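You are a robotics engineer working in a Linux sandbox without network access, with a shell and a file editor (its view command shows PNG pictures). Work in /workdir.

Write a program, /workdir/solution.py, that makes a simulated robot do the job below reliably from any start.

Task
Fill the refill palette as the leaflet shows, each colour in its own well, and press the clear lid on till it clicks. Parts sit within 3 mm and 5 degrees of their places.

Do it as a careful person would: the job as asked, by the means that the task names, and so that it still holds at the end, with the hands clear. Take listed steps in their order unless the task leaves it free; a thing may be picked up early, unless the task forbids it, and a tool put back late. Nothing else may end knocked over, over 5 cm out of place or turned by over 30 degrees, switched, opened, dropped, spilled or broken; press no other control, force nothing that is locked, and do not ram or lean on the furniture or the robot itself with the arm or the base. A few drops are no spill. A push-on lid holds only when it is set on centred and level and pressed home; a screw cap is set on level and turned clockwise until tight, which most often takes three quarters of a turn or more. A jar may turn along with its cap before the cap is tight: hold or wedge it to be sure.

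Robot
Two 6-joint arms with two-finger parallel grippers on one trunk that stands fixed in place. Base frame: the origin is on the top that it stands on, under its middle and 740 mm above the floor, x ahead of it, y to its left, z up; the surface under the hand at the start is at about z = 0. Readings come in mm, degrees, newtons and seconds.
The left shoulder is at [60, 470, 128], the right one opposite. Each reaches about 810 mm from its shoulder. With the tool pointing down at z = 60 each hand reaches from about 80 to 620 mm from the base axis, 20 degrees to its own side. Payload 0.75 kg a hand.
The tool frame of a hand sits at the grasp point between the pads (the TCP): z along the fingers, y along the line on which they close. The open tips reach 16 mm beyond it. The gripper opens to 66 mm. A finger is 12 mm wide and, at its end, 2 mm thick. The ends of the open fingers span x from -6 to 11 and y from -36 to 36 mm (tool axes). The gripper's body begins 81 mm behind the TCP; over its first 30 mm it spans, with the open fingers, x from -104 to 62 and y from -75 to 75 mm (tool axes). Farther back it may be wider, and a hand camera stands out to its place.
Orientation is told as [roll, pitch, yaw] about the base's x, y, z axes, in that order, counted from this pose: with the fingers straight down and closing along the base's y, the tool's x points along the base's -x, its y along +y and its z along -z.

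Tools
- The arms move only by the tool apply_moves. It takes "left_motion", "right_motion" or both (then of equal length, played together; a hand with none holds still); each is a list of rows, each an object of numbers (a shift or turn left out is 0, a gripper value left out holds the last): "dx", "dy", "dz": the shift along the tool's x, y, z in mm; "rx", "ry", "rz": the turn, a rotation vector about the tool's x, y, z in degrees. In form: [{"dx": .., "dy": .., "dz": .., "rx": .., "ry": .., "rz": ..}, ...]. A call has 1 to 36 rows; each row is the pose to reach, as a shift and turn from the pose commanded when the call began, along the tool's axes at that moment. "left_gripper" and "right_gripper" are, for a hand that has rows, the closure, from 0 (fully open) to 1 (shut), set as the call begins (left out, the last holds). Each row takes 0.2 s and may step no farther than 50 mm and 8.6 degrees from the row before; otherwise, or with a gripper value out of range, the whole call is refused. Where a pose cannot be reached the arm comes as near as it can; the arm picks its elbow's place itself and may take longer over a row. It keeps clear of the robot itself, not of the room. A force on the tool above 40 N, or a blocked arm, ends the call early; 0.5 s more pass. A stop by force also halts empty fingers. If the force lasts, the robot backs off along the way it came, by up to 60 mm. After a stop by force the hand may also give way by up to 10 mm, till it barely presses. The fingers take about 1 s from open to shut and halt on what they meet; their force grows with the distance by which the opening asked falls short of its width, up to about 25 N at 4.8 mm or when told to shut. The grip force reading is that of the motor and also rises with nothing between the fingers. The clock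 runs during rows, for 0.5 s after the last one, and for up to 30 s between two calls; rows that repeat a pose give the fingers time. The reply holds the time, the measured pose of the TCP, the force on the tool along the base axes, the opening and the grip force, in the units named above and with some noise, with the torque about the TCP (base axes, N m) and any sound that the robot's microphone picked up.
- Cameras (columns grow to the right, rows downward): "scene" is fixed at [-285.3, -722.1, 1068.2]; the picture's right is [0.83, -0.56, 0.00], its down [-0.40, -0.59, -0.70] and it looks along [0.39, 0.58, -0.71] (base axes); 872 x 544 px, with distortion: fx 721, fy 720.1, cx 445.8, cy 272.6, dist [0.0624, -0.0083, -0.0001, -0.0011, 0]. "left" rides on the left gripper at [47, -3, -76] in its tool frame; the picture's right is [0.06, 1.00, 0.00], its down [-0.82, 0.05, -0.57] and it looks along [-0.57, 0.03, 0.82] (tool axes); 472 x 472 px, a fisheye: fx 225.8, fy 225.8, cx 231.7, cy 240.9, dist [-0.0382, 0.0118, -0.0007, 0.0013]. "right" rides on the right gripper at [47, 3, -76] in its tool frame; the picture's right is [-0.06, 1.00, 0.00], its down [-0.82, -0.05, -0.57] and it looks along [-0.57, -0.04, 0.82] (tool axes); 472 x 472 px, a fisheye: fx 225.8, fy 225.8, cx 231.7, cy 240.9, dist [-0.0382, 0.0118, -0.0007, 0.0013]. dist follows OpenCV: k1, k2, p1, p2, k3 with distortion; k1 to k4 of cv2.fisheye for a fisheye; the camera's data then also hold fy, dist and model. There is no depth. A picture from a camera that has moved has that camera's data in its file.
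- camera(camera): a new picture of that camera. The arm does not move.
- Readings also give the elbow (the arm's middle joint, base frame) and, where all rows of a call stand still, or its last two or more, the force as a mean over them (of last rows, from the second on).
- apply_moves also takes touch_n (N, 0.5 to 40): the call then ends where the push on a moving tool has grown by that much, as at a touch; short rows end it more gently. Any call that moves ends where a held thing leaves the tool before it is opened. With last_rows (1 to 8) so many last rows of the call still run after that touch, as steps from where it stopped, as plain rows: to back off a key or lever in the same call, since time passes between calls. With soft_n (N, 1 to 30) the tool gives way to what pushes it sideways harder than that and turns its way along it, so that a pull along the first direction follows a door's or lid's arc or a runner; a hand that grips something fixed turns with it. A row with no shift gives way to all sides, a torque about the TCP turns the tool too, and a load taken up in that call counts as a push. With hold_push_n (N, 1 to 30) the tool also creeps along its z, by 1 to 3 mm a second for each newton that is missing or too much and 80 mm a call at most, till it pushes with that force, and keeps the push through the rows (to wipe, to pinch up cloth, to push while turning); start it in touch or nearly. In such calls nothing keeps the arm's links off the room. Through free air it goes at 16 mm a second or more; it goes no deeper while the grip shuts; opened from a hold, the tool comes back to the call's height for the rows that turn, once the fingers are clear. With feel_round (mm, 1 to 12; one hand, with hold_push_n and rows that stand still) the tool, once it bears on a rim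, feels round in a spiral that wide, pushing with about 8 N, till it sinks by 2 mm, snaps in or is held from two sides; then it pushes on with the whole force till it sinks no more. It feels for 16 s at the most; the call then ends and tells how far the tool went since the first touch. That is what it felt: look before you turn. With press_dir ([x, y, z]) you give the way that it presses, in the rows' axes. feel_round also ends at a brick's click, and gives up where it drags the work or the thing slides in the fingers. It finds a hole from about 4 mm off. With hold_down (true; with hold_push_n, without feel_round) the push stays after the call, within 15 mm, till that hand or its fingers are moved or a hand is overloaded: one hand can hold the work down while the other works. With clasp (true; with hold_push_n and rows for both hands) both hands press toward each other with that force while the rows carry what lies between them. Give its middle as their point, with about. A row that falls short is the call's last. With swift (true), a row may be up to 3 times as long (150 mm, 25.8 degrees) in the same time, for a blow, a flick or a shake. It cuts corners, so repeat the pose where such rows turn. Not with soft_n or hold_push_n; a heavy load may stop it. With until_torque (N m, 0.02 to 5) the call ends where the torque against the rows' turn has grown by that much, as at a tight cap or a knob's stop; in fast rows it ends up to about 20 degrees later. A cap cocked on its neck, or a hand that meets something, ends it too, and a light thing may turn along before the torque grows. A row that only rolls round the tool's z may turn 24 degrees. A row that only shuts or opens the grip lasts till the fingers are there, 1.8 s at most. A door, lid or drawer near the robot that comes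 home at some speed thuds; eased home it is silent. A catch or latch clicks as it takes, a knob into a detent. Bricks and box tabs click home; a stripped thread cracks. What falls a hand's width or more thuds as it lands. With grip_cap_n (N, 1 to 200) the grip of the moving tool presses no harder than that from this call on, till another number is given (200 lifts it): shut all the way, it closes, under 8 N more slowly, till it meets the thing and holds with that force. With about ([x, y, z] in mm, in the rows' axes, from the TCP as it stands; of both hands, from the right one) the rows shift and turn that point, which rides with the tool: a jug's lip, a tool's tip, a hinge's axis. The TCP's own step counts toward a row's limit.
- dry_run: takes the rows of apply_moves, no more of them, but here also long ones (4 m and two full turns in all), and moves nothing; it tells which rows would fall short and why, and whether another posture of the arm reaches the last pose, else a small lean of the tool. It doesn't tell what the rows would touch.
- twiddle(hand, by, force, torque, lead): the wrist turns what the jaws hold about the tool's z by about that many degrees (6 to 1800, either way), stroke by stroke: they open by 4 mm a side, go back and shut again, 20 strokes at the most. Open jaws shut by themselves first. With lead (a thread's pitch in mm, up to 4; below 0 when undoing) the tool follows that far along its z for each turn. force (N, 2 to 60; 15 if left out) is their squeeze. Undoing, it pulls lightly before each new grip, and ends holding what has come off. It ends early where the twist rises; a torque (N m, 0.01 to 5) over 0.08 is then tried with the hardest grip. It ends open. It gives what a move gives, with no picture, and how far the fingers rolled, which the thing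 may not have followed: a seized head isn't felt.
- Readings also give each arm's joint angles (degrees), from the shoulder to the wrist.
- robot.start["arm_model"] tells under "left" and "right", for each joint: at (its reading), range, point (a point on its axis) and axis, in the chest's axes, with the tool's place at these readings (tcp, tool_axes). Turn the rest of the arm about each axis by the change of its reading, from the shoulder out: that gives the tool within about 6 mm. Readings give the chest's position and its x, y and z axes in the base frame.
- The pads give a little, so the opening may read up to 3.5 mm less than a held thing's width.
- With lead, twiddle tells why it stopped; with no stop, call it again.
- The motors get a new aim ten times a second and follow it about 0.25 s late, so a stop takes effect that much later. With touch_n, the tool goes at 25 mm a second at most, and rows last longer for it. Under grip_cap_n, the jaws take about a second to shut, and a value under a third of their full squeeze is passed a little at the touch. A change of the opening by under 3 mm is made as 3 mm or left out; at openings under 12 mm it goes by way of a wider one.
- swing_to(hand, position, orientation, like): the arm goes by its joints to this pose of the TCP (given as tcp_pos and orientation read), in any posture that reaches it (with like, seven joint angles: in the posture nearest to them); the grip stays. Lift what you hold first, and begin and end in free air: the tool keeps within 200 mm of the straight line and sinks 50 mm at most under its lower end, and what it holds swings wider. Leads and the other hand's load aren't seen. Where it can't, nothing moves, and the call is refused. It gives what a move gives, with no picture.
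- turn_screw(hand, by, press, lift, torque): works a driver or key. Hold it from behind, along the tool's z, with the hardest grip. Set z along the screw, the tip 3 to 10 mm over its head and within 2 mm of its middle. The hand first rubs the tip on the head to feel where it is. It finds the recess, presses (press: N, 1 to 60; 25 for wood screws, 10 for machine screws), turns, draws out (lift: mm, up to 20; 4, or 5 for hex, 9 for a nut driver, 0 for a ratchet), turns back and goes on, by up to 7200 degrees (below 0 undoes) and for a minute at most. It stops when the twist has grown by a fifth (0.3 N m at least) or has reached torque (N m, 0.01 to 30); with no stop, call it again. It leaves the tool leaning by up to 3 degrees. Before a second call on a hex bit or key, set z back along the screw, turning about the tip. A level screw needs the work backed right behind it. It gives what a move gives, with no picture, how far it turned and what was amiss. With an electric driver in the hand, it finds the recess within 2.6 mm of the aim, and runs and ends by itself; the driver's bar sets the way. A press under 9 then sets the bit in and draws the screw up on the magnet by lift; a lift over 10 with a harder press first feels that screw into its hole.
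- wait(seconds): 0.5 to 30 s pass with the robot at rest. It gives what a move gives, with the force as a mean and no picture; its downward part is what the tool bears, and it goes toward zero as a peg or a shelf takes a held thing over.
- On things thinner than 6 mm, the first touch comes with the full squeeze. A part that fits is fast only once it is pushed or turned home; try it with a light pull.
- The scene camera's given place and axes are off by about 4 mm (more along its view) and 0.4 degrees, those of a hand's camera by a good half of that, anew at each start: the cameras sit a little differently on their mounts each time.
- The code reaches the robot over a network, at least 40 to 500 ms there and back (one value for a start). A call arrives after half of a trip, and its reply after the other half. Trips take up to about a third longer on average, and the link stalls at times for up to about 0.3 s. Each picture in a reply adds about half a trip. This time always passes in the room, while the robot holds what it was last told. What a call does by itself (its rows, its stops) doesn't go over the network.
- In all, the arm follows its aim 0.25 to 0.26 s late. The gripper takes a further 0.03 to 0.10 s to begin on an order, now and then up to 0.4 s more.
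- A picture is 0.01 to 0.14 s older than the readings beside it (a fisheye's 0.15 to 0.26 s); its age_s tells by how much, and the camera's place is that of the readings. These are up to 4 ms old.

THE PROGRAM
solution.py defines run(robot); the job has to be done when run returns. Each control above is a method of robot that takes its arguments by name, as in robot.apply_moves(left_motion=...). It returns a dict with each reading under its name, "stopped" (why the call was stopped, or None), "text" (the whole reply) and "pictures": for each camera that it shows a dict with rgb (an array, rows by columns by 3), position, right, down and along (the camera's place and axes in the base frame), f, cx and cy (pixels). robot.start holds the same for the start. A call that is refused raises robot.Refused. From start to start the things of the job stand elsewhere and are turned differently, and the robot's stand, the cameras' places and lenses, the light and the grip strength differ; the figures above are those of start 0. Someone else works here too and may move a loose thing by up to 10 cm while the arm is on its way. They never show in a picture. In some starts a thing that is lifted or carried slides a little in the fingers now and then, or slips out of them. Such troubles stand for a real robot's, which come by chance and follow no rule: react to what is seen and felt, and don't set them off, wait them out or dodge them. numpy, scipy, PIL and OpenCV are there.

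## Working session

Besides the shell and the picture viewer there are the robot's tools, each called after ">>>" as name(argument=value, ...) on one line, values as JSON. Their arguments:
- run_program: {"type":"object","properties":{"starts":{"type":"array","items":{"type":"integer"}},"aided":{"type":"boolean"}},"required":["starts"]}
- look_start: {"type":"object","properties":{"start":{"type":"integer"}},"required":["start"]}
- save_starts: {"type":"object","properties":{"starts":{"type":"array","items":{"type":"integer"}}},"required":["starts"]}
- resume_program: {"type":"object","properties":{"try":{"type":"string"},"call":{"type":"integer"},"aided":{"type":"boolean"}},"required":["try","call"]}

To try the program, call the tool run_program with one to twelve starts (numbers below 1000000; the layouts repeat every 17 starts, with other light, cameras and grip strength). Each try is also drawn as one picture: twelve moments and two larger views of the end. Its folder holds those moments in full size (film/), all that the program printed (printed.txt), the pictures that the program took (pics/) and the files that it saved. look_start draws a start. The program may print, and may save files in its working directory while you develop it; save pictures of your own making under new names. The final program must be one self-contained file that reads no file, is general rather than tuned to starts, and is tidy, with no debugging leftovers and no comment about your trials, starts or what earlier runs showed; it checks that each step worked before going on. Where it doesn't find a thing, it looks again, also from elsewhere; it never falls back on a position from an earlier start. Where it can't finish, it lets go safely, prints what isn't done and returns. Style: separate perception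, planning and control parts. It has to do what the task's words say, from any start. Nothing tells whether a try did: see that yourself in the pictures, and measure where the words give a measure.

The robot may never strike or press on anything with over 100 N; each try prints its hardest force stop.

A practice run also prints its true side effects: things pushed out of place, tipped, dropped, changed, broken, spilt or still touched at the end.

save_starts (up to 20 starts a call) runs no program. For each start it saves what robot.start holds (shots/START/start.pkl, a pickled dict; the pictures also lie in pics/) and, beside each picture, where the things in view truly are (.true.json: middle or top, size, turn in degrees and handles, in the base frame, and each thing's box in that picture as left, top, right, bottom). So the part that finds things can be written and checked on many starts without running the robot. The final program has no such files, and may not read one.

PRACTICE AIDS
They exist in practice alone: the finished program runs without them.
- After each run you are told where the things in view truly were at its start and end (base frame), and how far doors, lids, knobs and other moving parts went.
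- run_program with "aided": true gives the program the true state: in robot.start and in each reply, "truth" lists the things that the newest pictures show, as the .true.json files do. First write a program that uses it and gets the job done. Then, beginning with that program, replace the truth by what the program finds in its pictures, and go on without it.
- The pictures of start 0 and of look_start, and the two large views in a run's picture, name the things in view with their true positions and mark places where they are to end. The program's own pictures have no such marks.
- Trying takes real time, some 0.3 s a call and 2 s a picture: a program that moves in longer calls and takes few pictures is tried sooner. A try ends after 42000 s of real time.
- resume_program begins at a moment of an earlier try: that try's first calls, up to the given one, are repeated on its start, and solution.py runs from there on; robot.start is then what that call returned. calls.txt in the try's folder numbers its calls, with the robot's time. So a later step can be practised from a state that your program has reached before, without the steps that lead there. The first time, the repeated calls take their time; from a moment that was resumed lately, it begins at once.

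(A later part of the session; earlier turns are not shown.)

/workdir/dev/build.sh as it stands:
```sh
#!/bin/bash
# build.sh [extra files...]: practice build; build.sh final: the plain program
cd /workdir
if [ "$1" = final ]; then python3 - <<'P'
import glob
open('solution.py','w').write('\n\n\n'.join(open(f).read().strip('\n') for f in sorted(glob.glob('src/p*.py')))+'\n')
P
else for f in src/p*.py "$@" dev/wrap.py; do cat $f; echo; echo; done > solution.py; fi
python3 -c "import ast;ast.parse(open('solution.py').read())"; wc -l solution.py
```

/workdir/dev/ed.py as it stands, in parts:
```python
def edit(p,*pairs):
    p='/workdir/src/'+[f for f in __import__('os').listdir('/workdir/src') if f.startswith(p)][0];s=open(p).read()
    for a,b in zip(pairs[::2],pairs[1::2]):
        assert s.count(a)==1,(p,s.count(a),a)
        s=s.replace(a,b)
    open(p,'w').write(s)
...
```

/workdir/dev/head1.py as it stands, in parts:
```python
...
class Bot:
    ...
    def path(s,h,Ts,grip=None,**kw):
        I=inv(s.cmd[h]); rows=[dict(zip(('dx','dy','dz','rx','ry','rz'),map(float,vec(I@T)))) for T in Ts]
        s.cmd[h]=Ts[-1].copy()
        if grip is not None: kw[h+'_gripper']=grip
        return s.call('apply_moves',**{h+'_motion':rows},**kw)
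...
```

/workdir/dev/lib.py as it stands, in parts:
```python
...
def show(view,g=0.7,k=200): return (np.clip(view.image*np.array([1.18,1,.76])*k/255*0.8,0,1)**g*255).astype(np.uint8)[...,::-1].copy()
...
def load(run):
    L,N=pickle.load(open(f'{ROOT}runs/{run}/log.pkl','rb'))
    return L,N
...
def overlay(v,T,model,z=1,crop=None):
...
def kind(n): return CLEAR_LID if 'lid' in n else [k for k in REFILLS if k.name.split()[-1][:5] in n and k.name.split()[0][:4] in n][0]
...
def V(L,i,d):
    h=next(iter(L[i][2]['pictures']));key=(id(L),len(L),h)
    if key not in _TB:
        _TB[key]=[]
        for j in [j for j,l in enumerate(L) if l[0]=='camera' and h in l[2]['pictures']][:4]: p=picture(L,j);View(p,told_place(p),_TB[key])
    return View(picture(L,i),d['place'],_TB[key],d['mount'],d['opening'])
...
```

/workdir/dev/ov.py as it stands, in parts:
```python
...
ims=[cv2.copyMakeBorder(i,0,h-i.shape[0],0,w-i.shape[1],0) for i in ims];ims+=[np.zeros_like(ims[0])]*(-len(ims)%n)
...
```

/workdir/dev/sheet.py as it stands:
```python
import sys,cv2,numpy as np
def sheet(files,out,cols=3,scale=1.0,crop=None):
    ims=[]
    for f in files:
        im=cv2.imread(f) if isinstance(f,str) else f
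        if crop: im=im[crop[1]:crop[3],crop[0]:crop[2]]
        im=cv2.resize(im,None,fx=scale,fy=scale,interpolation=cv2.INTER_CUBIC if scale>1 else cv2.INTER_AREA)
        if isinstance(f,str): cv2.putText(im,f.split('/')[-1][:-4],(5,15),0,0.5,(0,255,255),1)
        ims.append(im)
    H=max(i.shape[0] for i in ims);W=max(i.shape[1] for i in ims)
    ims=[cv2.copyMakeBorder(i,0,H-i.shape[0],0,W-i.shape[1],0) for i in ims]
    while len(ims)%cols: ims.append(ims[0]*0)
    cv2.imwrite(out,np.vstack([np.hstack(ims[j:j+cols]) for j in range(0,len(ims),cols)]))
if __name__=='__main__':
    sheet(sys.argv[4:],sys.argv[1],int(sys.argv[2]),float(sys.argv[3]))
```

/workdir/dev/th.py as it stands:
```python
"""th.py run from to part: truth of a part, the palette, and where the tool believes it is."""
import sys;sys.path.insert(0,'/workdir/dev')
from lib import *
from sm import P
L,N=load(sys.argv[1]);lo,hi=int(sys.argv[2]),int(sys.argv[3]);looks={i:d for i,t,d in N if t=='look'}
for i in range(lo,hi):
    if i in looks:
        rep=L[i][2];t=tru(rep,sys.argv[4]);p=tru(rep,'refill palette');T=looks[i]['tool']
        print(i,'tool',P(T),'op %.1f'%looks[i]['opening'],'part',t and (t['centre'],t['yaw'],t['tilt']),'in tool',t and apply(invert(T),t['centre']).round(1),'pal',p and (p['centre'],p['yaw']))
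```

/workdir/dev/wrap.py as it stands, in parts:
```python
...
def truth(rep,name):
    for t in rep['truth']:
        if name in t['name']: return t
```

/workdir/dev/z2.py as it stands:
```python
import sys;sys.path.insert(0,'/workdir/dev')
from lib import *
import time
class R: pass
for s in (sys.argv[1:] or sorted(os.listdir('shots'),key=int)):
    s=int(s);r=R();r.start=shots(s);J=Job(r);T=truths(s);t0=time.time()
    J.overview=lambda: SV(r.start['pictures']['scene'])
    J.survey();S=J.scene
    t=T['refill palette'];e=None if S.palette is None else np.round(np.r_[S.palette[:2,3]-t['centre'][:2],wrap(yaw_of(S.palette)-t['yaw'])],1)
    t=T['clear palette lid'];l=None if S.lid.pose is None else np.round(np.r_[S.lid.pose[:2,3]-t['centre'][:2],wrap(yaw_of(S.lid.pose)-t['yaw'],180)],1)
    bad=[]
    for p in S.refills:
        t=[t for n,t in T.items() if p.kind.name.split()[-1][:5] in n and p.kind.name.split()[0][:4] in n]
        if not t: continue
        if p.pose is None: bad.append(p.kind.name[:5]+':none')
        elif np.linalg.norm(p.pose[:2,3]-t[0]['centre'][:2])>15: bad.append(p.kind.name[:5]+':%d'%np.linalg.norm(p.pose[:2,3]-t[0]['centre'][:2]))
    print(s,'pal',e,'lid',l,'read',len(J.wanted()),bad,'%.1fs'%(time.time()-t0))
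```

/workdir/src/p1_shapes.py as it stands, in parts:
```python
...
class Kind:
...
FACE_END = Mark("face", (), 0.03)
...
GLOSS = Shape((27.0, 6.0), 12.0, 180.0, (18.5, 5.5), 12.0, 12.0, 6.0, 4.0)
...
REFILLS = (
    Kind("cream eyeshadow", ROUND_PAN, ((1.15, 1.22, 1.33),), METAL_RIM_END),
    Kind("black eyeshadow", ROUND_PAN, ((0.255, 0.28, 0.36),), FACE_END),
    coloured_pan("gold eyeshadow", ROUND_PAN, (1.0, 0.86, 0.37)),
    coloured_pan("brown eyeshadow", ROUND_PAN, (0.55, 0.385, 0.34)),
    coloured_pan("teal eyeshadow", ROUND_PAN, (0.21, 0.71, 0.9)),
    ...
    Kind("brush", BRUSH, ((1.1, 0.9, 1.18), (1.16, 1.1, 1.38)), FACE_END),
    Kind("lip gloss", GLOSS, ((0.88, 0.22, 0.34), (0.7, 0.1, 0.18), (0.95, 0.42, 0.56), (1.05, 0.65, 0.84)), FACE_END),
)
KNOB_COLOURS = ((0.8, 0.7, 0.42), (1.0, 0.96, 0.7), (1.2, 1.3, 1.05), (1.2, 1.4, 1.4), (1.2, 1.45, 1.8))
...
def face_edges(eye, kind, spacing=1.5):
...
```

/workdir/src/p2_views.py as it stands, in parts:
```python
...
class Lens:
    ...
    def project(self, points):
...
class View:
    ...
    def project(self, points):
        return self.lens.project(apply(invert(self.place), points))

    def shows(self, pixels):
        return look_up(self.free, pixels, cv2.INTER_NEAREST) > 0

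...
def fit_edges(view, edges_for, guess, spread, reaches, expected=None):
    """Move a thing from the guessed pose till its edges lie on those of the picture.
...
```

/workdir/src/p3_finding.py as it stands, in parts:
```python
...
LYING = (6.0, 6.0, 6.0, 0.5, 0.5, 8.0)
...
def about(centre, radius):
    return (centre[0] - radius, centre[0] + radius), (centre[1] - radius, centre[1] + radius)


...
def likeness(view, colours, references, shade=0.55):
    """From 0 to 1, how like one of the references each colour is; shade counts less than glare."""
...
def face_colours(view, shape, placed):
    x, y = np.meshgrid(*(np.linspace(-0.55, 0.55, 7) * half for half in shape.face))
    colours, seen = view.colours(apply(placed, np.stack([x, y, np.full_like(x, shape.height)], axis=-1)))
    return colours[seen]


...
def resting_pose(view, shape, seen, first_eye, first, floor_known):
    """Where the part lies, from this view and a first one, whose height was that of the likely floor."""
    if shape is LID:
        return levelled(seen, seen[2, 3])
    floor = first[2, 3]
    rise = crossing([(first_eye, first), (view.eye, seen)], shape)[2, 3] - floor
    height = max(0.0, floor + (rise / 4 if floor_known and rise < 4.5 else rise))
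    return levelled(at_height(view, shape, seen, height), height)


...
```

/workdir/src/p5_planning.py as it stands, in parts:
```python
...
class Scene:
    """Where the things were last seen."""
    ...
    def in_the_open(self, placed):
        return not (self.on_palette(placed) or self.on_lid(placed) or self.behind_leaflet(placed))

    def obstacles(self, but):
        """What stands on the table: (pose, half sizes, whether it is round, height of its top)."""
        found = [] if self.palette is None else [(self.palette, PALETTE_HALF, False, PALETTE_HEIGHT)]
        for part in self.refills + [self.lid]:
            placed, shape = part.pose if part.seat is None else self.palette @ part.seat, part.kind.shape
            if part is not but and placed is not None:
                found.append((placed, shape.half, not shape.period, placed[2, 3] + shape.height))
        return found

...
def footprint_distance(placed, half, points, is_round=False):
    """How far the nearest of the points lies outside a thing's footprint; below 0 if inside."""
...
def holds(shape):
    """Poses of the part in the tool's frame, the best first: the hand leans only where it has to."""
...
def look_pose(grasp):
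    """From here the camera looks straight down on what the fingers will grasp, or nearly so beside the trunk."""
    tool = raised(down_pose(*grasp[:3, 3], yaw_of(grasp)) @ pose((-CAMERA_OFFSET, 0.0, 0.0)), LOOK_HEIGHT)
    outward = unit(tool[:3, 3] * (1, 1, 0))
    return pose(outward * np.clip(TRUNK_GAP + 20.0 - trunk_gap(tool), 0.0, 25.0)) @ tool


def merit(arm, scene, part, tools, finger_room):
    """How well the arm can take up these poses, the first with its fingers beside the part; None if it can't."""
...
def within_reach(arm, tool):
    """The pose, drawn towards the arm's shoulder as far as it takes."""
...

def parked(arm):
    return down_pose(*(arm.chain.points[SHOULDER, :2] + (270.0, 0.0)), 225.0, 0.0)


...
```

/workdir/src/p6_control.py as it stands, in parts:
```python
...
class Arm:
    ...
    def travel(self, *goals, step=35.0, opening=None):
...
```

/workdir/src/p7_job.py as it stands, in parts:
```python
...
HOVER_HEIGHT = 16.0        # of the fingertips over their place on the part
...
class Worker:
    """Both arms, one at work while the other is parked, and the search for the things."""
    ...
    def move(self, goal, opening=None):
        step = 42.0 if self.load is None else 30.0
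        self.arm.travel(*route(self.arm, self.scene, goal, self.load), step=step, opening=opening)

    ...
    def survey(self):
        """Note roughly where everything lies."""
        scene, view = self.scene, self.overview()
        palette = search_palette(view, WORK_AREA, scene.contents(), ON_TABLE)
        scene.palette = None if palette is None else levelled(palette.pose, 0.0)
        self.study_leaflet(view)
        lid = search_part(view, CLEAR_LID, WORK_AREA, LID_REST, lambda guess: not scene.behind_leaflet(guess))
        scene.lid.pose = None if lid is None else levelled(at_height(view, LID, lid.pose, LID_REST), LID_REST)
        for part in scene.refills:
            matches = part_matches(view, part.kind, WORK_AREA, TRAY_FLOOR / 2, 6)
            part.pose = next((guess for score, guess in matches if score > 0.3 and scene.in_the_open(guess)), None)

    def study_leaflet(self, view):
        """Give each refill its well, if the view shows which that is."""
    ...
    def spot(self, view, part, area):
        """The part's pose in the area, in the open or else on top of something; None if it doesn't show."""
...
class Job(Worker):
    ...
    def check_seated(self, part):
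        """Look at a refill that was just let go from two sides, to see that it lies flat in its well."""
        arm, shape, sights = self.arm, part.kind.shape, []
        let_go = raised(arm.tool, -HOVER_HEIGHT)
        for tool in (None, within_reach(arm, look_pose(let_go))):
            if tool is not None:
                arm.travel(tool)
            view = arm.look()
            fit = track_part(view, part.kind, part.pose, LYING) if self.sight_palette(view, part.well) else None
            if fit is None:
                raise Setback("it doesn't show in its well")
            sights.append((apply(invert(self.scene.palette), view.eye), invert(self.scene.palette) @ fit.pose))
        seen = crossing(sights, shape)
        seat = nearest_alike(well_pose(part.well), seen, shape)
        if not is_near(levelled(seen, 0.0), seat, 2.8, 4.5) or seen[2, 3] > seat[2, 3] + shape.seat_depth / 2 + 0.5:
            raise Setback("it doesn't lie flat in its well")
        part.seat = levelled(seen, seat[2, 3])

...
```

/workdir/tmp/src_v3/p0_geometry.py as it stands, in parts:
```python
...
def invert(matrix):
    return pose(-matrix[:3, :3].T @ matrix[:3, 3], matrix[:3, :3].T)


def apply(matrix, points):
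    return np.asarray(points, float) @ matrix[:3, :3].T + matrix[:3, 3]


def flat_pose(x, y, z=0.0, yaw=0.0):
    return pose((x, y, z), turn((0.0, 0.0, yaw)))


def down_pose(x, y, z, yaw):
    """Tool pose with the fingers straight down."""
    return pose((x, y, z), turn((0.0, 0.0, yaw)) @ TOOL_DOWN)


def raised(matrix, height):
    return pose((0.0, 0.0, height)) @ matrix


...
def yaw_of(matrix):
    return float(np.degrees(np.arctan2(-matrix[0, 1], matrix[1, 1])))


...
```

```bash
cd /workdir && python3 dev/zm.py 020_start2:56 020_start2:58 020_start2:135 020_start2:137 020_start2:62 020_start2:65 020_start2:72 020_start2:74 -p=gold -c=50 -z=3; python3 dev/y12.py $(ls runs | grep ^020)
```

```text
rest cream eyeshadow 10 old -0.8 0.9 2.4 new -0.8 0.9 2.4 
rest black eyeshadow 10 old 0.2 0.8 1.9 new 0.2 0.9 2.0 
rest gold eyeshadow 11 old 0.5 1.7 4.7 new 0.5 1.7 4.8 
rest brown eyeshadow 10 old -0.1 1.5 3.1 new -0.2 1.5 3.1 
rest teal eyeshadow 10 old -0.1 0.6 1.2 new -0.1 0.7 1.5 
rest purple eyeshadow 10 old -0.3 1.0 1.8 new -0.2 1.0 1.8 
rest pink blusher 10 old -0.1 1.0 1.9 new -0.1 1.1 2.0 
rest orange blusher 10 old -0.8 1.2 2.4 new -0.8 1.2 2.4 
rest brush 10 old -0.3 0.6 0.9 new -0.3 0.6 1.0 
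rest lip gloss 11 old 0.0 1.3 2.5 new 0.0 1.3 2.5 
seat cream eyeshadow 10 old -1.0 0.4 1.5 new -1.0 0.4 1.5 [0.52 0.35]
seat black eyeshadow 10 old -0.4 0.3 0.8 new -0.4 0.3 0.8 [0.5 0.5]
seat gold eyeshadow 10 old 0.1 0.3 0.6 new 0.1 0.3 0.6 [0.66 0.44]
seat brown eyeshadow 10 old 0.3 0.6 1.7 new 0.3 0.6 1.6 [0.92 0.77]
seat teal eyeshadow 10 old 0.2 0.5 1.3 new 0.2 0.5 1.4 [0.75 0.57]
seat purple eyeshadow 10 old 0.1 0.3 0.9 new 0.1 0.4 1.0 [0.71 0.74]
seat pink blusher 10 old 0.3 0.5 1.4 new 0.3 0.5 1.2 [0.57 0.47]
seat orange blusher 10 old 0.4 0.4 1.2 new 0.4 0.4 1.2 [0.57 0.78]
seat brush 10 old -0.1 0.9 1.3 new -0.1 0.9 1.2 [2.14 0.67]
seat lip gloss 10 old -0.9 1.2 2.6 new -0.9 1.2 2.6 [1.33 0.53]
wood wrong []
```

View /tmp/a.png

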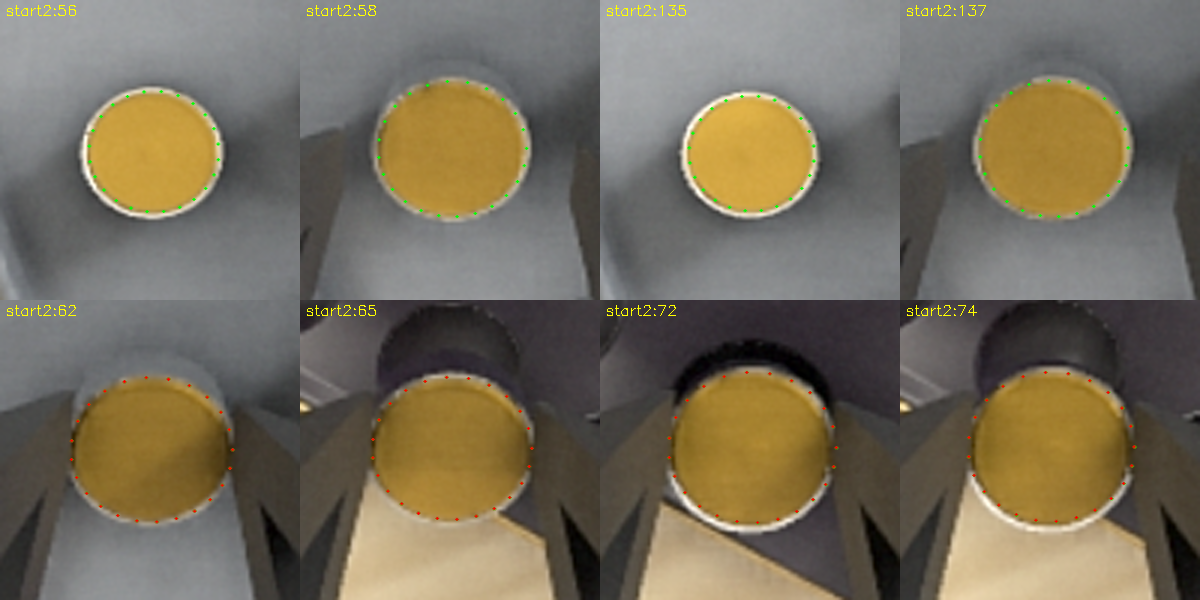

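```bash
cd /workdir && python3 dev/sm.py 020_start8 -q | grep -n -B4 -A3 recover | head -20; python3 dev/sm.py 020_start8 24 36 -v | cut -c1-170 | grep -v "search_part.*None$" | head -30;  python3 dev/sm.py 020_start12 -q | grep -B3 -A3 recover | head -20
```

```text
1-   5     0 survey pal (284.0 21.9 0.0 y-87.8 t0.0) lid (311.8 -222.3 8.0 y91.9 t0.0) read 10 missing ['lip gloss']
2-  14     0 calibrate right off [-0.44  0.16  0.25  1.31  1.47  3.38] lift 0.4 n 4 pal (282.5 22.7 0.0 y-88.1 t0.0)
3-  24     0 calibrate left off [ 2.14 -0.16 -0.07 -4.37 -1.57 -0.09] lift -0.0 n 4 pal (285.9 23.7 0.0 y-88.7 t0.0)
4-  24     0 put_in_place {'part': 'cream eyeshadow'}
5:  28     0 recover {}
6-  29    84 put_in_place {'part': 'cream eyeshadow'}
7-  58     0 check_seated off [-0.44 -0.04  0.  ] yaw -40.3
8-  58     0 put_in_place {'part': 'gold eyeshadow'}
--
24- 319     0 put_in_place {'part': 'lip gloss'}
25- 351     0 check_seated off [ 0.81 -0.28  0.  ] yaw -0.4
26- 355     0 put_in_place {'part': 'clear lid'}
27- 374   649 press click True (280.3 24.3 50.1 y-178.3 t0.4) calls 4
28: 376   652 recover {}
  24     0 look left (251.0 58.3 69.6 y-83.5 t0.1) op 66.0
  24     0 calibrate left off [ 2.14 -0.16 -0.07 -4.37 -1.57 -0.09] lift -0.0 n 4 pal (285.9 23.7 0.0 y-88.7 t0.0)
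  24     0 put_in_place {'part': 'cream eyeshadow'}
  26     0 look left (106.8 254.9 73.4 y-80.1 t0.6) op 36.0
  26     0 track_part cream eyeshadow (103.5 307.5 4.0 y-0.0 t0.0) -> (103.2 308.3 0.3 y0.0 t0.0) n48 s1.00
  26     0 search_part cream eyeshadow floor 4 (103.2 308.3 0.3 y0.0 t0.0) n48 s1.00
  28     0 look left (104.0 305.9 39.9 y-80.2 t0.6) op 36.0
  28     0 track_part cream eyeshadow (103.2 308.3 0.0 y-80.0 t0.0) -> None
  28     0 recover {}
  29    84 put_in_place {'part': 'cream eyeshadow'}
  31     0 look left (112.1 260.0 68.3 y-80.2 t0.4) op 36.0
  31     0 track_part cream eyeshadow (39.7 331.8 4.0 y-0.0 t0.0) -> (38.1 332.9 0.7 y0.0 t0.1) n42 s0.88
  31     0 search_part cream eyeshadow floor 4 (38.1 332.9 0.7 y0.0 t0.1) n42 s0.88
  33     0 look left (29.0 283.1 70.4 y-100.1 t0.2) op 36.0
  33     0 track_part cream eyeshadow (37.3 334.0 4.0 y-0.0 t0.0) -> (37.4 333.5 -2.5 y0.0 t0.0) n47 s0.98
  33     0 search_part cream eyeshadow floor 4 (37.4 333.5 -2.5 y0.0 t0.0) n47 s0.98
  33     0 track_part black eyeshadow (97.9 380.4 4.0 y-0.0 t0.0) -> None
  33     0 track_part black eyeshadow (13.9 395.4 4.0 y-0.0 t0.0) -> None
  33     0 track_part black eyeshadow (85.9 378.9 4.0 y-0.0 t0.0) -> None
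  35     0 look left (37.6 330.5 39.7 y-99.8 t0.5) op 36.0
  35     0 track_part cream eyeshadow (37.4 333.4 0.0 y-100.0 t0.0) -> (37.8 333.6 -1.9 y-100.0 t0.1) n34 s0.71
  35     0 crossing (37.6 333.5 -2.4 y-100.0 t0.1)
  35     0 resting_pose (37.9 334.4 0.0 y-100.0 t0.0)
 274     0 put_in_place {'part': 'brush'}
 310     0 check_seated off [-1.46  0.29  0.  ] yaw -0.5
 310     0 put_in_place {'part': 'lip gloss'}
 336     0 recover {}
 337   470 put_in_place {'part': 'lip gloss'}
 374     0 check_seated off [1.13 0.38 0.  ] yaw -0.0
 378     0 put_in_place {'part': 'clear lid'}
 410   582 press click True (259.6 51.8 50.4 y-7.4 t0.3) calls 7
 412   585 recover {}
```

```bash
cd /workdir && python3 dev/sm.py 020_start12 324 352 -v | cut -c1-170 | grep -v "search_part.*None$" | head -50; python3 dev/th.py 020_start12 324 352 gloss; cat dev/ov.py
```

```text
 324     0 look right (307.2 97.1 62.9 y83.3 t15.1) op 10.8
 324     0 track_part lip gloss (307.5 98.7 40.7 y83.3 t0.2) -> (307.4 99.8 39.8 y82.6 t0.7) n43 s0.84
 324     0 track_part lip gloss (307.5 98.7 37.2 y83.3 t0.2) -> (307.4 99.9 39.7 y82.6 t0.6) n43 s0.84
 324     0 follow_palette (257.9 52.4 0.8 y83.0 t0.1) n199 s0.90
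 326   459 settle calls 1
 327     0 look right (307.6 97.7 42.0 y82.6 t15.6) op 10.8
 327     0 track_part lip gloss (307.9 99.5 20.1 y82.6 t0.6) -> (308.4 100.4 19.1 y82.9 t0.3) n42 s0.82
 327     0 track_part lip gloss (307.9 99.5 16.6 y82.6 t0.6) -> (308.4 100.5 19.0 y82.9 t0.3) n42 s0.82
 327     0 follow_palette (257.6 52.2 0.2 y83.0 t0.0) n147 s0.90
 327     0 settle calls 0
 327     0 line_up (307.6 98.4 10.3 y83.0 t0.0) held (4.2 -0.0 21.5 y-0.0 t15.0) calls 5
 329   461 sink left 0.8 at [307.62  97.53  11.56] calls 2
 331   464 sink left 1.8 at [307.29  97.53  12.76] calls 2
 334     0 look right (307.4 95.8 54.6 y82.7 t14.1) op 17.8
 334     0 follow_palette (257.9 52.2 0.1 y82.9 t0.0) n178 s0.92
 334     0 track_part lip gloss (307.3 97.5 12.8 y82.9 t0.0) -> (307.7 100.5 7.7 y82.0 t0.2) n60 s0.73
 336     0 look right (278.8 59.6 85.0 y82.6 t0.1) op 17.8
 336     0 follow_palette (258.1 52.2 0.0 y82.9 t0.2) n282 s0.81
 336     0 track_part lip gloss (307.3 97.5 12.8 y82.9 t0.0) -> None
 336     0 recover {}
 337   470 put_in_place {'part': 'lip gloss'}
 340     0 look left (313.8 147.5 81.4 y82.8 t0.1) op 21.8
 342     0 look left (313.5 147.9 130.1 y82.8 t0.5) op 21.8
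 344     0 look left (199.8 169.4 130.5 y-0.2 t0.4) op 21.8
 346     0 look left (319.8 221.6 126.7 y0.1 t0.3) op 21.8
 346     0 track_part lip gloss (311.6 92.3 11.0 y90.0 t0.0) -> (314.3 88.4 2.3 y88.1 t0.1) n44 s0.54
 346     0 track_part lip gloss (311.6 80.3 11.0 y90.0 t0.0) -> None
 346     0 track_part lip gloss (311.6 104.3 11.0 y90.0 t0.0) -> None
 346     0 search_part lip gloss floor 11 (314.3 88.4 2.3 y88.1 t0.1) n44 s0.54
 348     0 look left (315.7 143.0 78.7 y88.2 t0.2) op 21.8
 348     0 track_part lip gloss (311.9 94.0 11.0 y80.0 t0.0) -> (311.5 94.5 5.2 y82.1 t0.0) n80 s0.98
 348     0 search_part lip gloss floor 11 (311.5 94.5 5.2 y82.1 t0.0) n80 s0.98
 350     0 look left (311.2 99.0 49.0 y82.1 t0.3) op 21.8
 350     0 track_part lip gloss (311.7 94.5 11.0 y82.1 t0.0) -> (311.6 93.6 10.7 y82.6 t0.2) n78 s0.95
 350     0 crossing (311.6 94.4 8.7 y82.6 t0.2)
 350     0 resting_pose (311.7 94.4 8.7 y82.6 t0.0)
 351   500 settle calls 0
 352   501 sink left 0.6 at [311.51  95.63  15.32] calls 1
324 tool (307.2 97.1 62.9 y83.3 t15.1) op 10.8 part ([310.0, 93.0, 46.0], -98.0, 1) in tool [ 8.  -3.2 15.4] pal ([260.0, 46.0, 7.0], 82.0)
327 tool (307.6 97.7 42.0 y82.6 t15.6) op 10.8 part ([310.0, 93.0, 25.0], -98.0, 1) in tool [ 8.7 -3.  15.2] pal ([260.0, 46.0, 7.0], 82.0)
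334 tool (307.4 95.8 54.6 y82.7 t14.1) op 17.8 part ([310.0, 92.0, 16.0], -98.0, 0) in tool [12.8 -3.3 36.6] pal ([260.0, 46.0, 7.0], 82.0)
336 tool (278.8 59.6 85.0 y82.6 t0.1) op 17.8 part ([310.0, 92.0, 16.0], -98.0, 0) in tool [-36.1 -26.7  69.1] pal ([260.0, 46.0, 7.0], 82.0)
340 tool (313.8 147.5 81.4 y82.8 t0.1) op 21.8 part ([310.0, 92.0, 16.0], -98.0, 0) in tool [55.5 -3.  65.4] pal ([260.0, 46.0, 7.0], 82.0)
342 tool (313.5 147.9 130.1 y82.8 t0.5) op 21.8 part ([310.0, 92.0, 16.0], -98.0, 0) in tool [ 55.2  -2.8 114.5] pal ([260.0, 46.0, 7.0], 82.0)
344 tool (199.8 169.4 130.5 y-0.2 t0.4) op 21.8 part ([310.0, 92.0, 16.0], -98.0, 0) in tool [-110.   -76.5  115.3] pal ([260.0, 46.0, 7.0], 82.0)
346 tool (319.8 221.6 126.7 y0.1 t0.3) op 21.8 part ([310.0, 92.0, 16.0], -98.0, 0) in tool [   9.8 -130.   110.2] pal ([260.0, 46.0, 7.0], 82.0)
348 tool (315.7 143.0 78.7 y88.2 t0.2) op 21.8 part ([310.0, 92.0, 16.0], -98.0, 0) in tool [51.   4.4 62.8] pal ([260.0, 46.0, 7.0], 82.0)
350 tool (311.2 99.0 49.0 y82.1 t0.3) op 21.8 part ([310.0, 92.0, 16.0], -98.0, 0) in tool [ 7.1  0.1 33. ] pal ([260.0, 46.0, 7.0], 82.0)
"""ov.py run call...: the part fits of these pictures, drawn."""
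import sys;sys.path.insert(0,'/workdir/dev')
from lib import *
L,N=load(sys.argv[1]);ims=[]
opt=dict(a[1:].split('=') for a in sys.argv[2:] if a[0]=='-');z=int(opt.get('z',3));crop=int(opt.get('c',75))
for c in [int(a) for a in sys.argv[2:] if a[0]!='-']:
    d=[d for i,t,d in N if i==c and t=='look'][0];v=V(L,c,d)
    tp=[d for i,t,d in N if i==c and t=='track_part'];fp=[d for i,t,d in N if i==c and t=='follow_palette' and d['fit']]
    if 'pal' in opt and fp:
        T=fp[-1]['fit']['pose'];im=overlay(v,T,palette_edges(apply(invert(T),v.eye),WELLS,[]),z,None)
    elif tp and 'raw' not in opt:
        good=[d for d in tp if d['fit']];d=good[0] if good else tp[0]
        im=part_overlay(v,kind(d['part']),d['fit']['pose'] if d['fit'] else d['guess'],z,crop)
    else: im=cv2.resize(show(v),None,fx=z,fy=z,interpolation=cv2.INTER_CUBIC)
    cv2.putText(im,str(c),(5,20),0,.6,(0,255,255),2);ims.append(im)
n=int(opt.get('n',3));h=max(i.shape[0] for i in ims);w=max(i.shape[1] for i in ims)
ims=[cv2.copyMakeBorder(i,0,h-i.shape[0],0,w-i.shape[1],0) for i in ims];ims+=[np.zeros_like(ims[0])]*(-len(ims)%n)
cv2.imwrite('/tmp/a.png',np.vstack([np.hstack(ims[i:i+n]) for i in range(0,len(ims),n)]))
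```

```bash
cd /workdir && python3 dev/ov.py 020_start12 334 336 340 342 -raw=1 -z=1 -n=4; python3 - <<'E'
import sys;sys.path.insert(0,'/workdir/dev')
from lib import *
a=cv2.imread('/tmp/a.png');L,N=load('020_start12');ims=[]
for c,g in ((334,None),(336,None),(340,None),(342,None)):
    d=[d for i,t,d in N if i==c and t=='look'][0];v=V(L,c,d);P=flat_pose(308,99,10,82.6) if c<338 else flat_pose(311.6,94.4,10,82.6)
    k=kind('lip gloss');f=fit_edges(v,lambda e:face_edges(e,k),P,LYING,(6,4,3,2,2));col=face_colours(v,k.shape,f.pose)
    print(c,f.support,f.count,len(col),np.median(col,0) if len(col) else None,likeness(v,col,k.colours,1.5).mean() if len(col) else None)
    ims.append(overlay(v,f.pose,face_edges(apply(invert(f.pose),v.eye),k),4,59))
cv2.imwrite('/tmp/a.png',np.vstack([a,np.hstack(ims)])[::1,::1])
E
```

```text
334 0.7317073170731707 60 49 [0.69 0.19 0.27] 0.9110209335814695
336 1.0 13 0 None None
340 0.926829268292683 76 49 [1.21 1.12 1.43] 0.07491149309679399
342 1.0 82 49 [1.08 1.03 1.31] 0.02832486127144042
```

View /tmp/a.png

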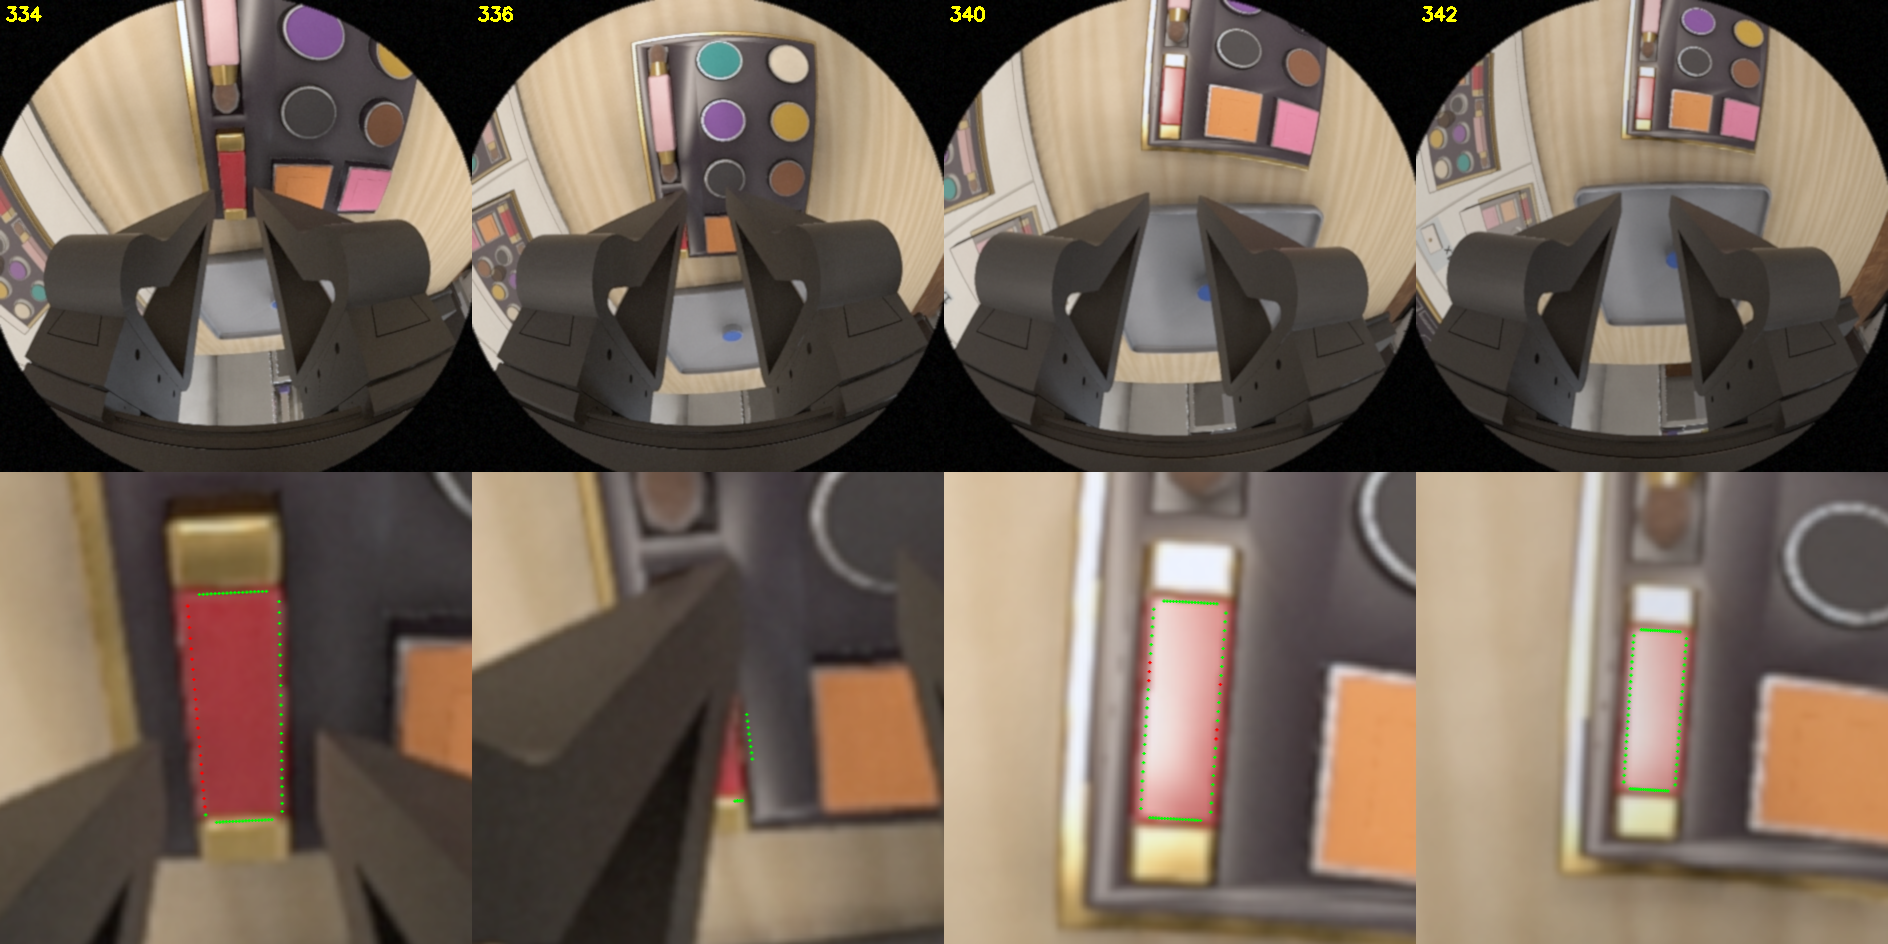

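```bash
cd /workdir && cat dev/y2.py; cat dev/ed.py
```

```text
"""Candidates for each refill in hand pictures, labelled by the truth."""
import sys;sys.path.insert(0,'/workdir/dev')
from lib import *
out=[]
for run in sys.argv[2:]:
    L,N=load(run);T={};looks={i:d for i,t,d in N if t=='look'};k=0
    for i,(n,kw,rep) in enumerate(L):
        for t in rep.get('truth') or []: T[t['name']]=t
        if i not in looks: continue
        d=looks[i]
        if d['tool'][2,3]<55: continue
        k+=1
        if k%3 and not ('9' in run and 40<i<112): continue
        v=V(L,i,d)
        for kd in REFILLS:
            tt=[t for nm,t in T.items() if kd.name.split()[-1][:5] in nm and kd.name.split()[0][:4] in nm]
            if not tt: continue
            c=np.array(tt[0]['centre'])
            for score,g in part_matches(v,kd,about(v.eye,200.),TRAY_FLOOR,4):
                fit=fit_edges(v,lambda eye:face_edges(eye,kd.shape),g,LYING,(5,4,3,2,2))
                col=face_colours(v,kd.shape,fit.pose)
                if len(col)<10: continue
                lk=likeness(v,col,kd.colours,shade=1.5).mean()
                if lk<0.2 or fit.support<0.4 or fit.count<10: continue
                p=at_height(v,kd.shape,fit.pose,c[2]-6.5)
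                out.append(dict(run=run,call=i,kind=kd.name,score=score,like=lk,support=fit.support,count=fit.count,shares=fit.shares,pose=fit.pose,dist=np.linalg.norm(p[:2,3]-c[:2]),z=c[2],col=np.median(col,axis=0),sd=col.std(axis=0).mean(),eye=v.eye))
pickle.dump(out,open(sys.argv[1],'wb'))
def edit(p,*pairs):
    p='/workdir/src/'+[f for f in __import__('os').listdir('/workdir/src') if f.startswith(p)][0];s=open(p).read()
    for a,b in zip(pairs[::2],pairs[1::2]):
        assert s.count(a)==1,(p,s.count(a),a)
        s=s.replace(a,b)
    open(p,'w').write(s)
def between(p,first,last):
    p='/workdir/src/'+[f for f in __import__('os').listdir('/workdir/src') if f.startswith(p)][0];s=open(p).read()
    i=s.index(first);return s[i:s.index(last,i+1)] if last else s[i:]
```

```bash
cd /workdir && python3 - <<'E'
import sys;sys.path.insert(0,'dev')
from ed import *
edit('p3','rise < 4.5 else rise','rise < 7.5 else rise')
edit('p1','''    Kind("lip gloss", GLOSS, ((0.88, 0.22, 0.34), (0.7, 0.1, 0.18), (0.95, 0.42, 0.56), (1.05, 0.65, 0.84)), FACE_END),
''','''    Kind("lip gloss", GLOSS, ((0.88, 0.22, 0.34), (0.7, 0.1, 0.18), (0.95, 0.42, 0.56), (1.05, 0.65, 0.84),
                              (1.1, 0.88, 1.12), (1.18, 1.12, 1.42)), FACE_END),
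''')
edit('p5','''def parked(arm):''','''def view_from_above(arm, scene, part):
    """A pose that shows the part from straight above, with the hand turned no more than it has to be."""
    position = (part.pose @ invert(holds(part.kind.shape)[0]))[:3, 3]
    tools = [look_pose(down_pose(*position, yaw_of(arm.tool) + change)) for change in sorted(range(-150, 181, 30), key=abs)]
    return next((tool for tool in tools if merit(arm, scene, part, [tool], 0.0) is not None), within_reach(arm, tools[0]))


def parked(arm):''')
edit('p7','''        let_go = raised(arm.tool, -HOVER_HEIGHT)
        for tool in (None, within_reach(arm, look_pose(let_go))):
            if tool is not None:
                arm.travel(tool)
''','''        for tool in (None, view_from_above(arm, self.scene, part)):
            if tool is not None:
                self.move(tool)
''','''            part.pose = next((guess for score, guess in matches if score > 0.3 and scene.in_the_open(guess)), None)
''','''            part.pose = next((guess for score, guess in matches
                              if score > 0.3 and scene.in_the_open(guess) and not scene.taken(guess, part)), None)
''')
edit('p5','''    def obstacles(self, but):''','''    def taken(self, placed, but):
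        return any(footprint_distance(other.pose, other.kind.shape.half, placed[:3, 3]) < 0
                   for other in self.refills if other is not but and other.pose is not None)

    def obstacles(self, but):''')
E
cat > dev/z3.py <<'E'
"""z3.py out kinds every runs...: the program's spot() on recorded hand pictures, against the truth."""
import sys;sys.path.insert(0,'/workdir/dev')
from lib import *
out=[];kinds=sys.argv[2].split(',');every=int(sys.argv[3])
for run in sys.argv[4:]:
    L,N=load(run);T={};looks={i:d for i,t,d in N if t=='look'};k=0
    W=Worker.__new__(Worker);W.scene=S=Scene();sv=[d for i,t,d in N if t=='survey'][0];S.leaflet=sv['leaflet']
    for i,(n,kw,rep) in enumerate(L):
        for t in rep.get('truth') or []: T[t['name']]=t
        if i not in looks: continue
        d=looks[i]
        if d['tool'][2,3]<65 or 'refill palette' not in T or 'clear palette lid' not in T: continue
        if any(a==i and t=='track_part' and e['guess'][2,3]>20 for a,t,e in N): continue
        k+=1
        if k%every: continue
        t=T['refill palette'];S.palette=flat_pose(*t['centre'][:2],0,t['yaw']);t=T['clear palette lid'];S.lid.pose=flat_pose(*t['centre'][:2],8,t['yaw'])
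        v=V(L,i,d)
        for p in S.refills:
            kd=p.kind
            if not any(x in kd.name for x in kinds): continue
            tt=[t for nm,t in T.items() if kd.name.split()[-1][:5] in nm and kd.name.split()[0][:4] in nm]
            if not tt: continue
            c=np.array(tt[0]['centre']);g=W.spot(v,p,about(v.eye,220.))
            px=v.project(c[None]+np.array([[0,0,6.],[12,0,6],[-12,0,6],[0,12,6],[0,-12,6]]));vis=v.shows(px).all() and np.linalg.norm(c[:2]-v.eye[:2])<130
            out.append(dict(run=run,call=i,kind=kd.name,pose=g,dist=None if g is None else np.linalg.norm(g[:2,3]-c[:2]),vis=vis,c=c,eye=v.eye))
pickle.dump(out,open(sys.argv[1],'wb'))
for kd in REFILLS:
    R=[r for r in out if r['kind']==kd.name]
    if not R: continue
    print(kd.name,len(R),'vis',sum(r['vis'] for r in R),'missed',[(r['run'][4:],r['call']) for r in R if r['vis'] and (r['dist'] is None or r['dist']>18)],'false',[(r['run'][4:],r['call'],int(r['dist'])) for r in R if r['dist'] is not None and r['dist']>18])
E
(time python3 dev/z3.py tmp/z3a.pkl gloss,cream,black,brush 2 020_start2 020_start4 020_start5 020_start6 020_start8) > tmp/z3a.txt 2>&1 &
(time python3 dev/z3.py tmp/z3b.pkl gloss,cream,black,brush 2 020_start9 020_start10 020_start12 020_start15 020_start16) > tmp/z3b.txt 2>&1; wait; cat tmp/z3a.txt tmp/z3b.txt
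```

```text
cream eyeshadow 88 vis 30 missed [('start4', 159), ('start4', 273), ('start8', 319)] false []
black eyeshadow 88 vis 28 missed [('start4', 273), ('start5', 297), ('start5', 335), ('start8', 319)] false [('start2', 20, 285)]
brush 88 vis 9 missed [] false []
lip gloss 88 vis 13 missed [('start8', 353)] false []

real	3m34.715s
user	3m31.313s
sys	0m0.358s
cream eyeshadow 84 vis 30 missed [] false []
black eyeshadow 84 vis 30 missed [('start9', 366), ('start10', 290), ('start15', 227)] false []
brush 84 vis 7 missed [('start16', 321)] false []
lip gloss 84 vis 8 missed [('start9', 400)] false [('start10', 206, 218)]

real	3m25.765s
user	3m23.295s
sys	0m0.454s
```

```bash
cd /workdir && cat > dev/z4.py <<'E'
import sys;sys.path.insert(0,'/workdir/dev')
from lib import *
R=sum((pickle.load(open(f,'rb')) for f in sys.argv[1:]),[]);ims=[]
for r in R:
    false=r['dist'] is not None and r['dist']>18
    if false or (r['vis'] and r['dist'] is None):
        L,N=load(r['run']);d=[d for i,t,d in N if i==r['call'] and t=='look'][0];v=V(L,r['call'],d);im=show(v)
        p=apply(r['pose'],(0,0,12)) if false else r['c']+(0,0,6)
        cv2.circle(im,tuple(v.project(p).astype(int).tolist()),25,(0,0,255) if false else (0,255,0),1);cv2.putText(im,'%s:%d %s'%(r['run'][4:],r['call'],r['kind'][:5]),(5,300),0,.7,(0,255,255),2)
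        ims.append(im[:320]);print(r['run'],r['call'],r['kind'],r['c'],None if r['pose'] is None else r['pose'][:3,3])
ims=ims[:16];ims+=[np.zeros_like(ims[0])]*(-len(ims)%4)
cv2.imwrite('/tmp/a.png',np.vstack([np.hstack(ims[i:i+4]) for i in range(0,len(ims),4)]))
E
python3 dev/z4.py tmp/z3a.pkl tmp/z3b.pkl
```

```text
020_start2 20 black eyeshadow [283. 309.  10.] [254.96  24.84  11.  ]
020_start4 159 cream eyeshadow [261. 117.  14.] None
020_start4 273 cream eyeshadow [260. 118.  14.] None
020_start4 273 black eyeshadow [244.  29.  14.] None
020_start5 297 black eyeshadow [318.  14.  14.] None
020_start5 335 black eyeshadow [318.  14.  14.] None
020_start8 319 cream eyeshadow [320.  90.  14.] None
020_start8 319 black eyeshadow [280.   8.  14.] None
020_start8 353 lip gloss [245. -31.  16.] None
020_start9 366 black eyeshadow [313.  32.  14.] None
020_start9 400 lip gloss [274.  -2.  16.] None
020_start10 206 lip gloss [ 218. -262.   10.] [  68.7  -103.04    0.  ]
020_start10 290 black eyeshadow [254.  34.  14.] None
020_start15 227 black eyeshadow [244.  24.  14.] None
020_start16 321 brush [238.  86.  16.] None
```

View /tmp/a.png

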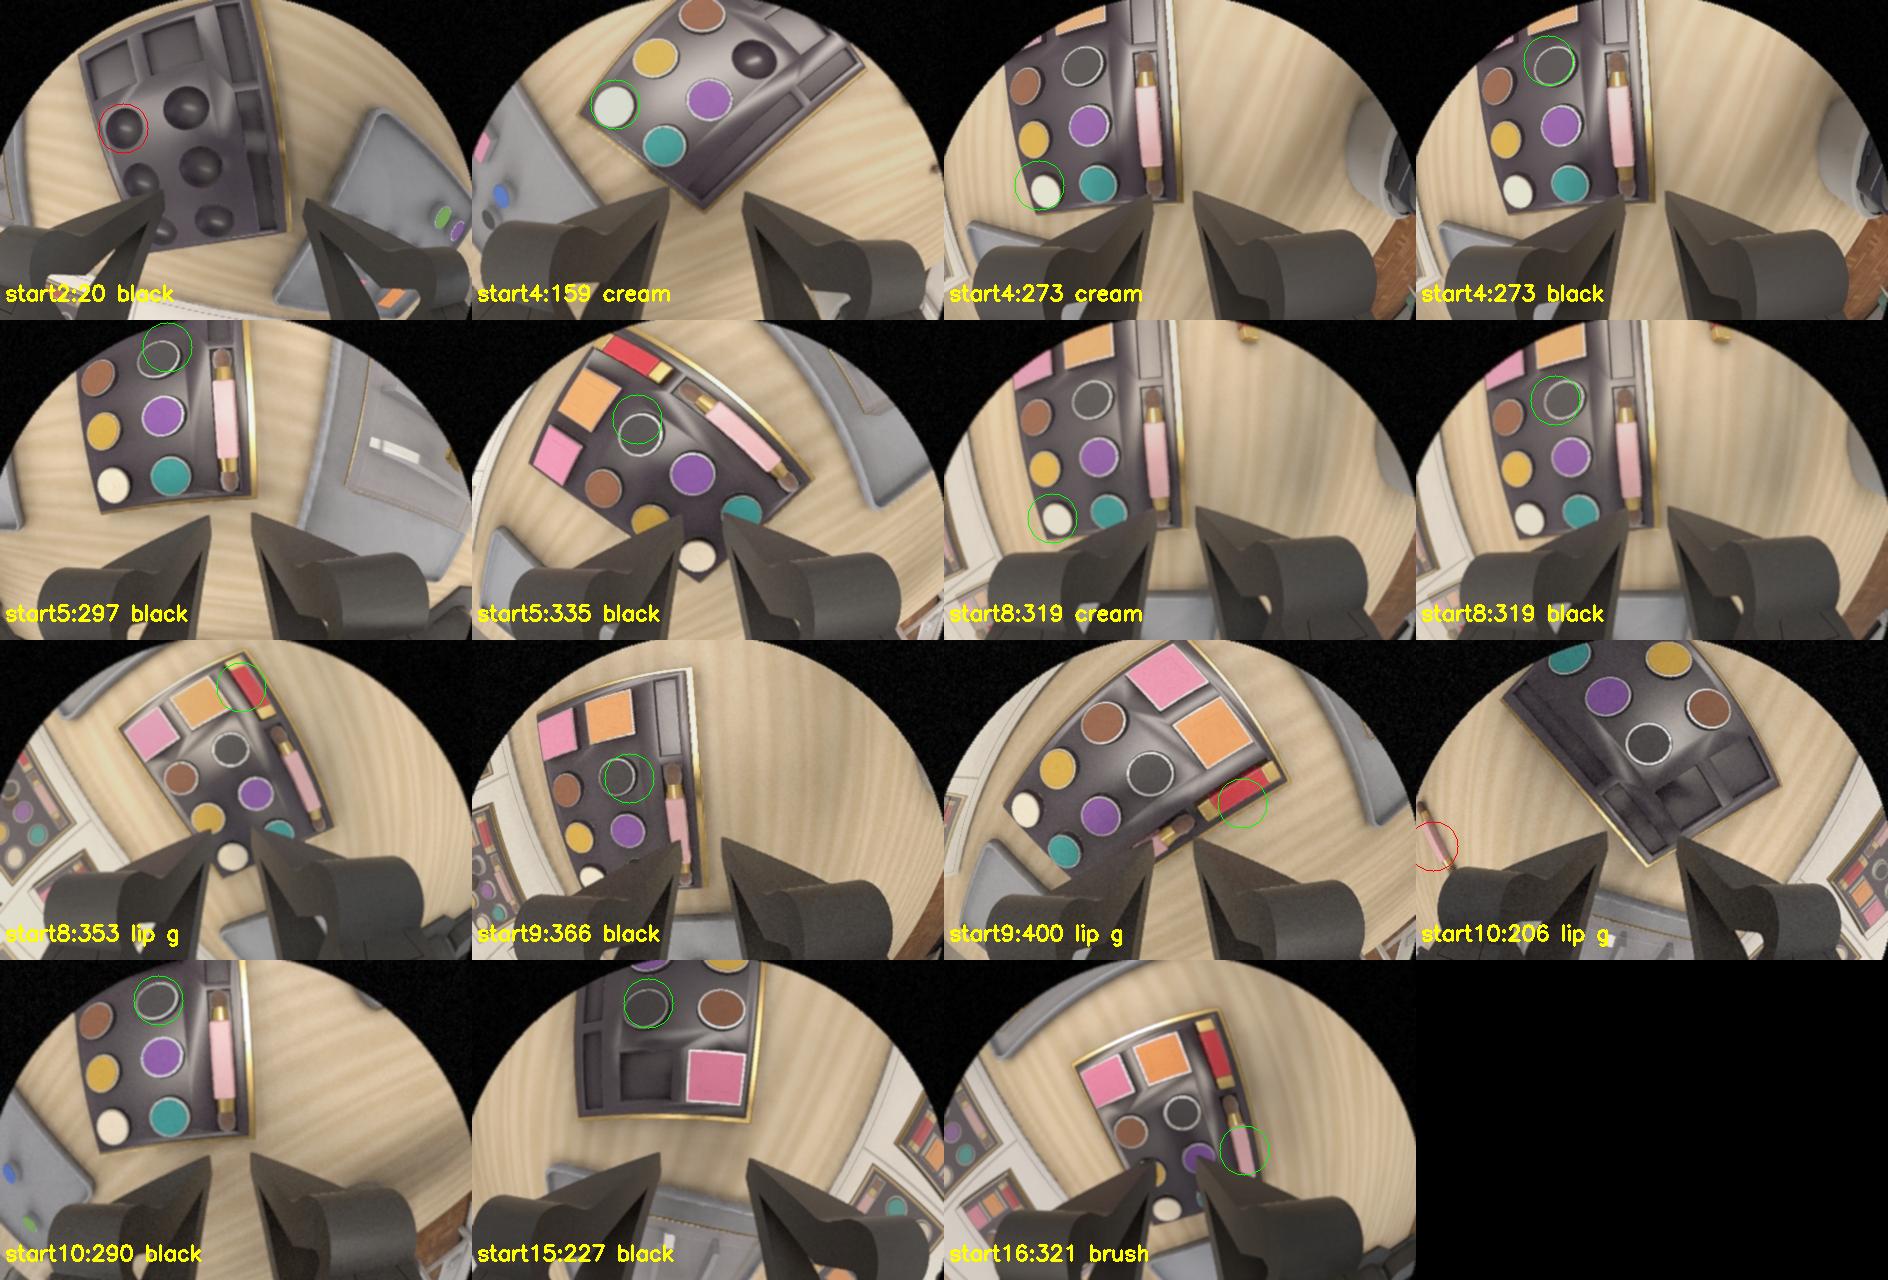

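```bash
cd /workdir && dev/build.sh && python3 dev/z2.py 0 6 14 16 3
```

```text
1939 solution.py
0 pal [1.9 1.6 0.1] lid None read 0 [] 4.7s
6 pal [-3.6 -3.2  0. ] lid None read 10 [] 5.1s
14 pal [ 7.4  7.  -0.1] lid None read 10 ['brown:16', 'purpl:16', 'pink :15', 'orang:15', 'brush:none'] 5.1s
16 pal [ 1.2 -3.4 -0.2] lid [ 3.2 -2.4  0.2] read 0 ['brush:141', 'lip g:159'] 4.3s
3 pal [ 6.8  0.6 -0.1] lid [ 7.6 -0.6 -0.2] read 10 [] 3.6s
```

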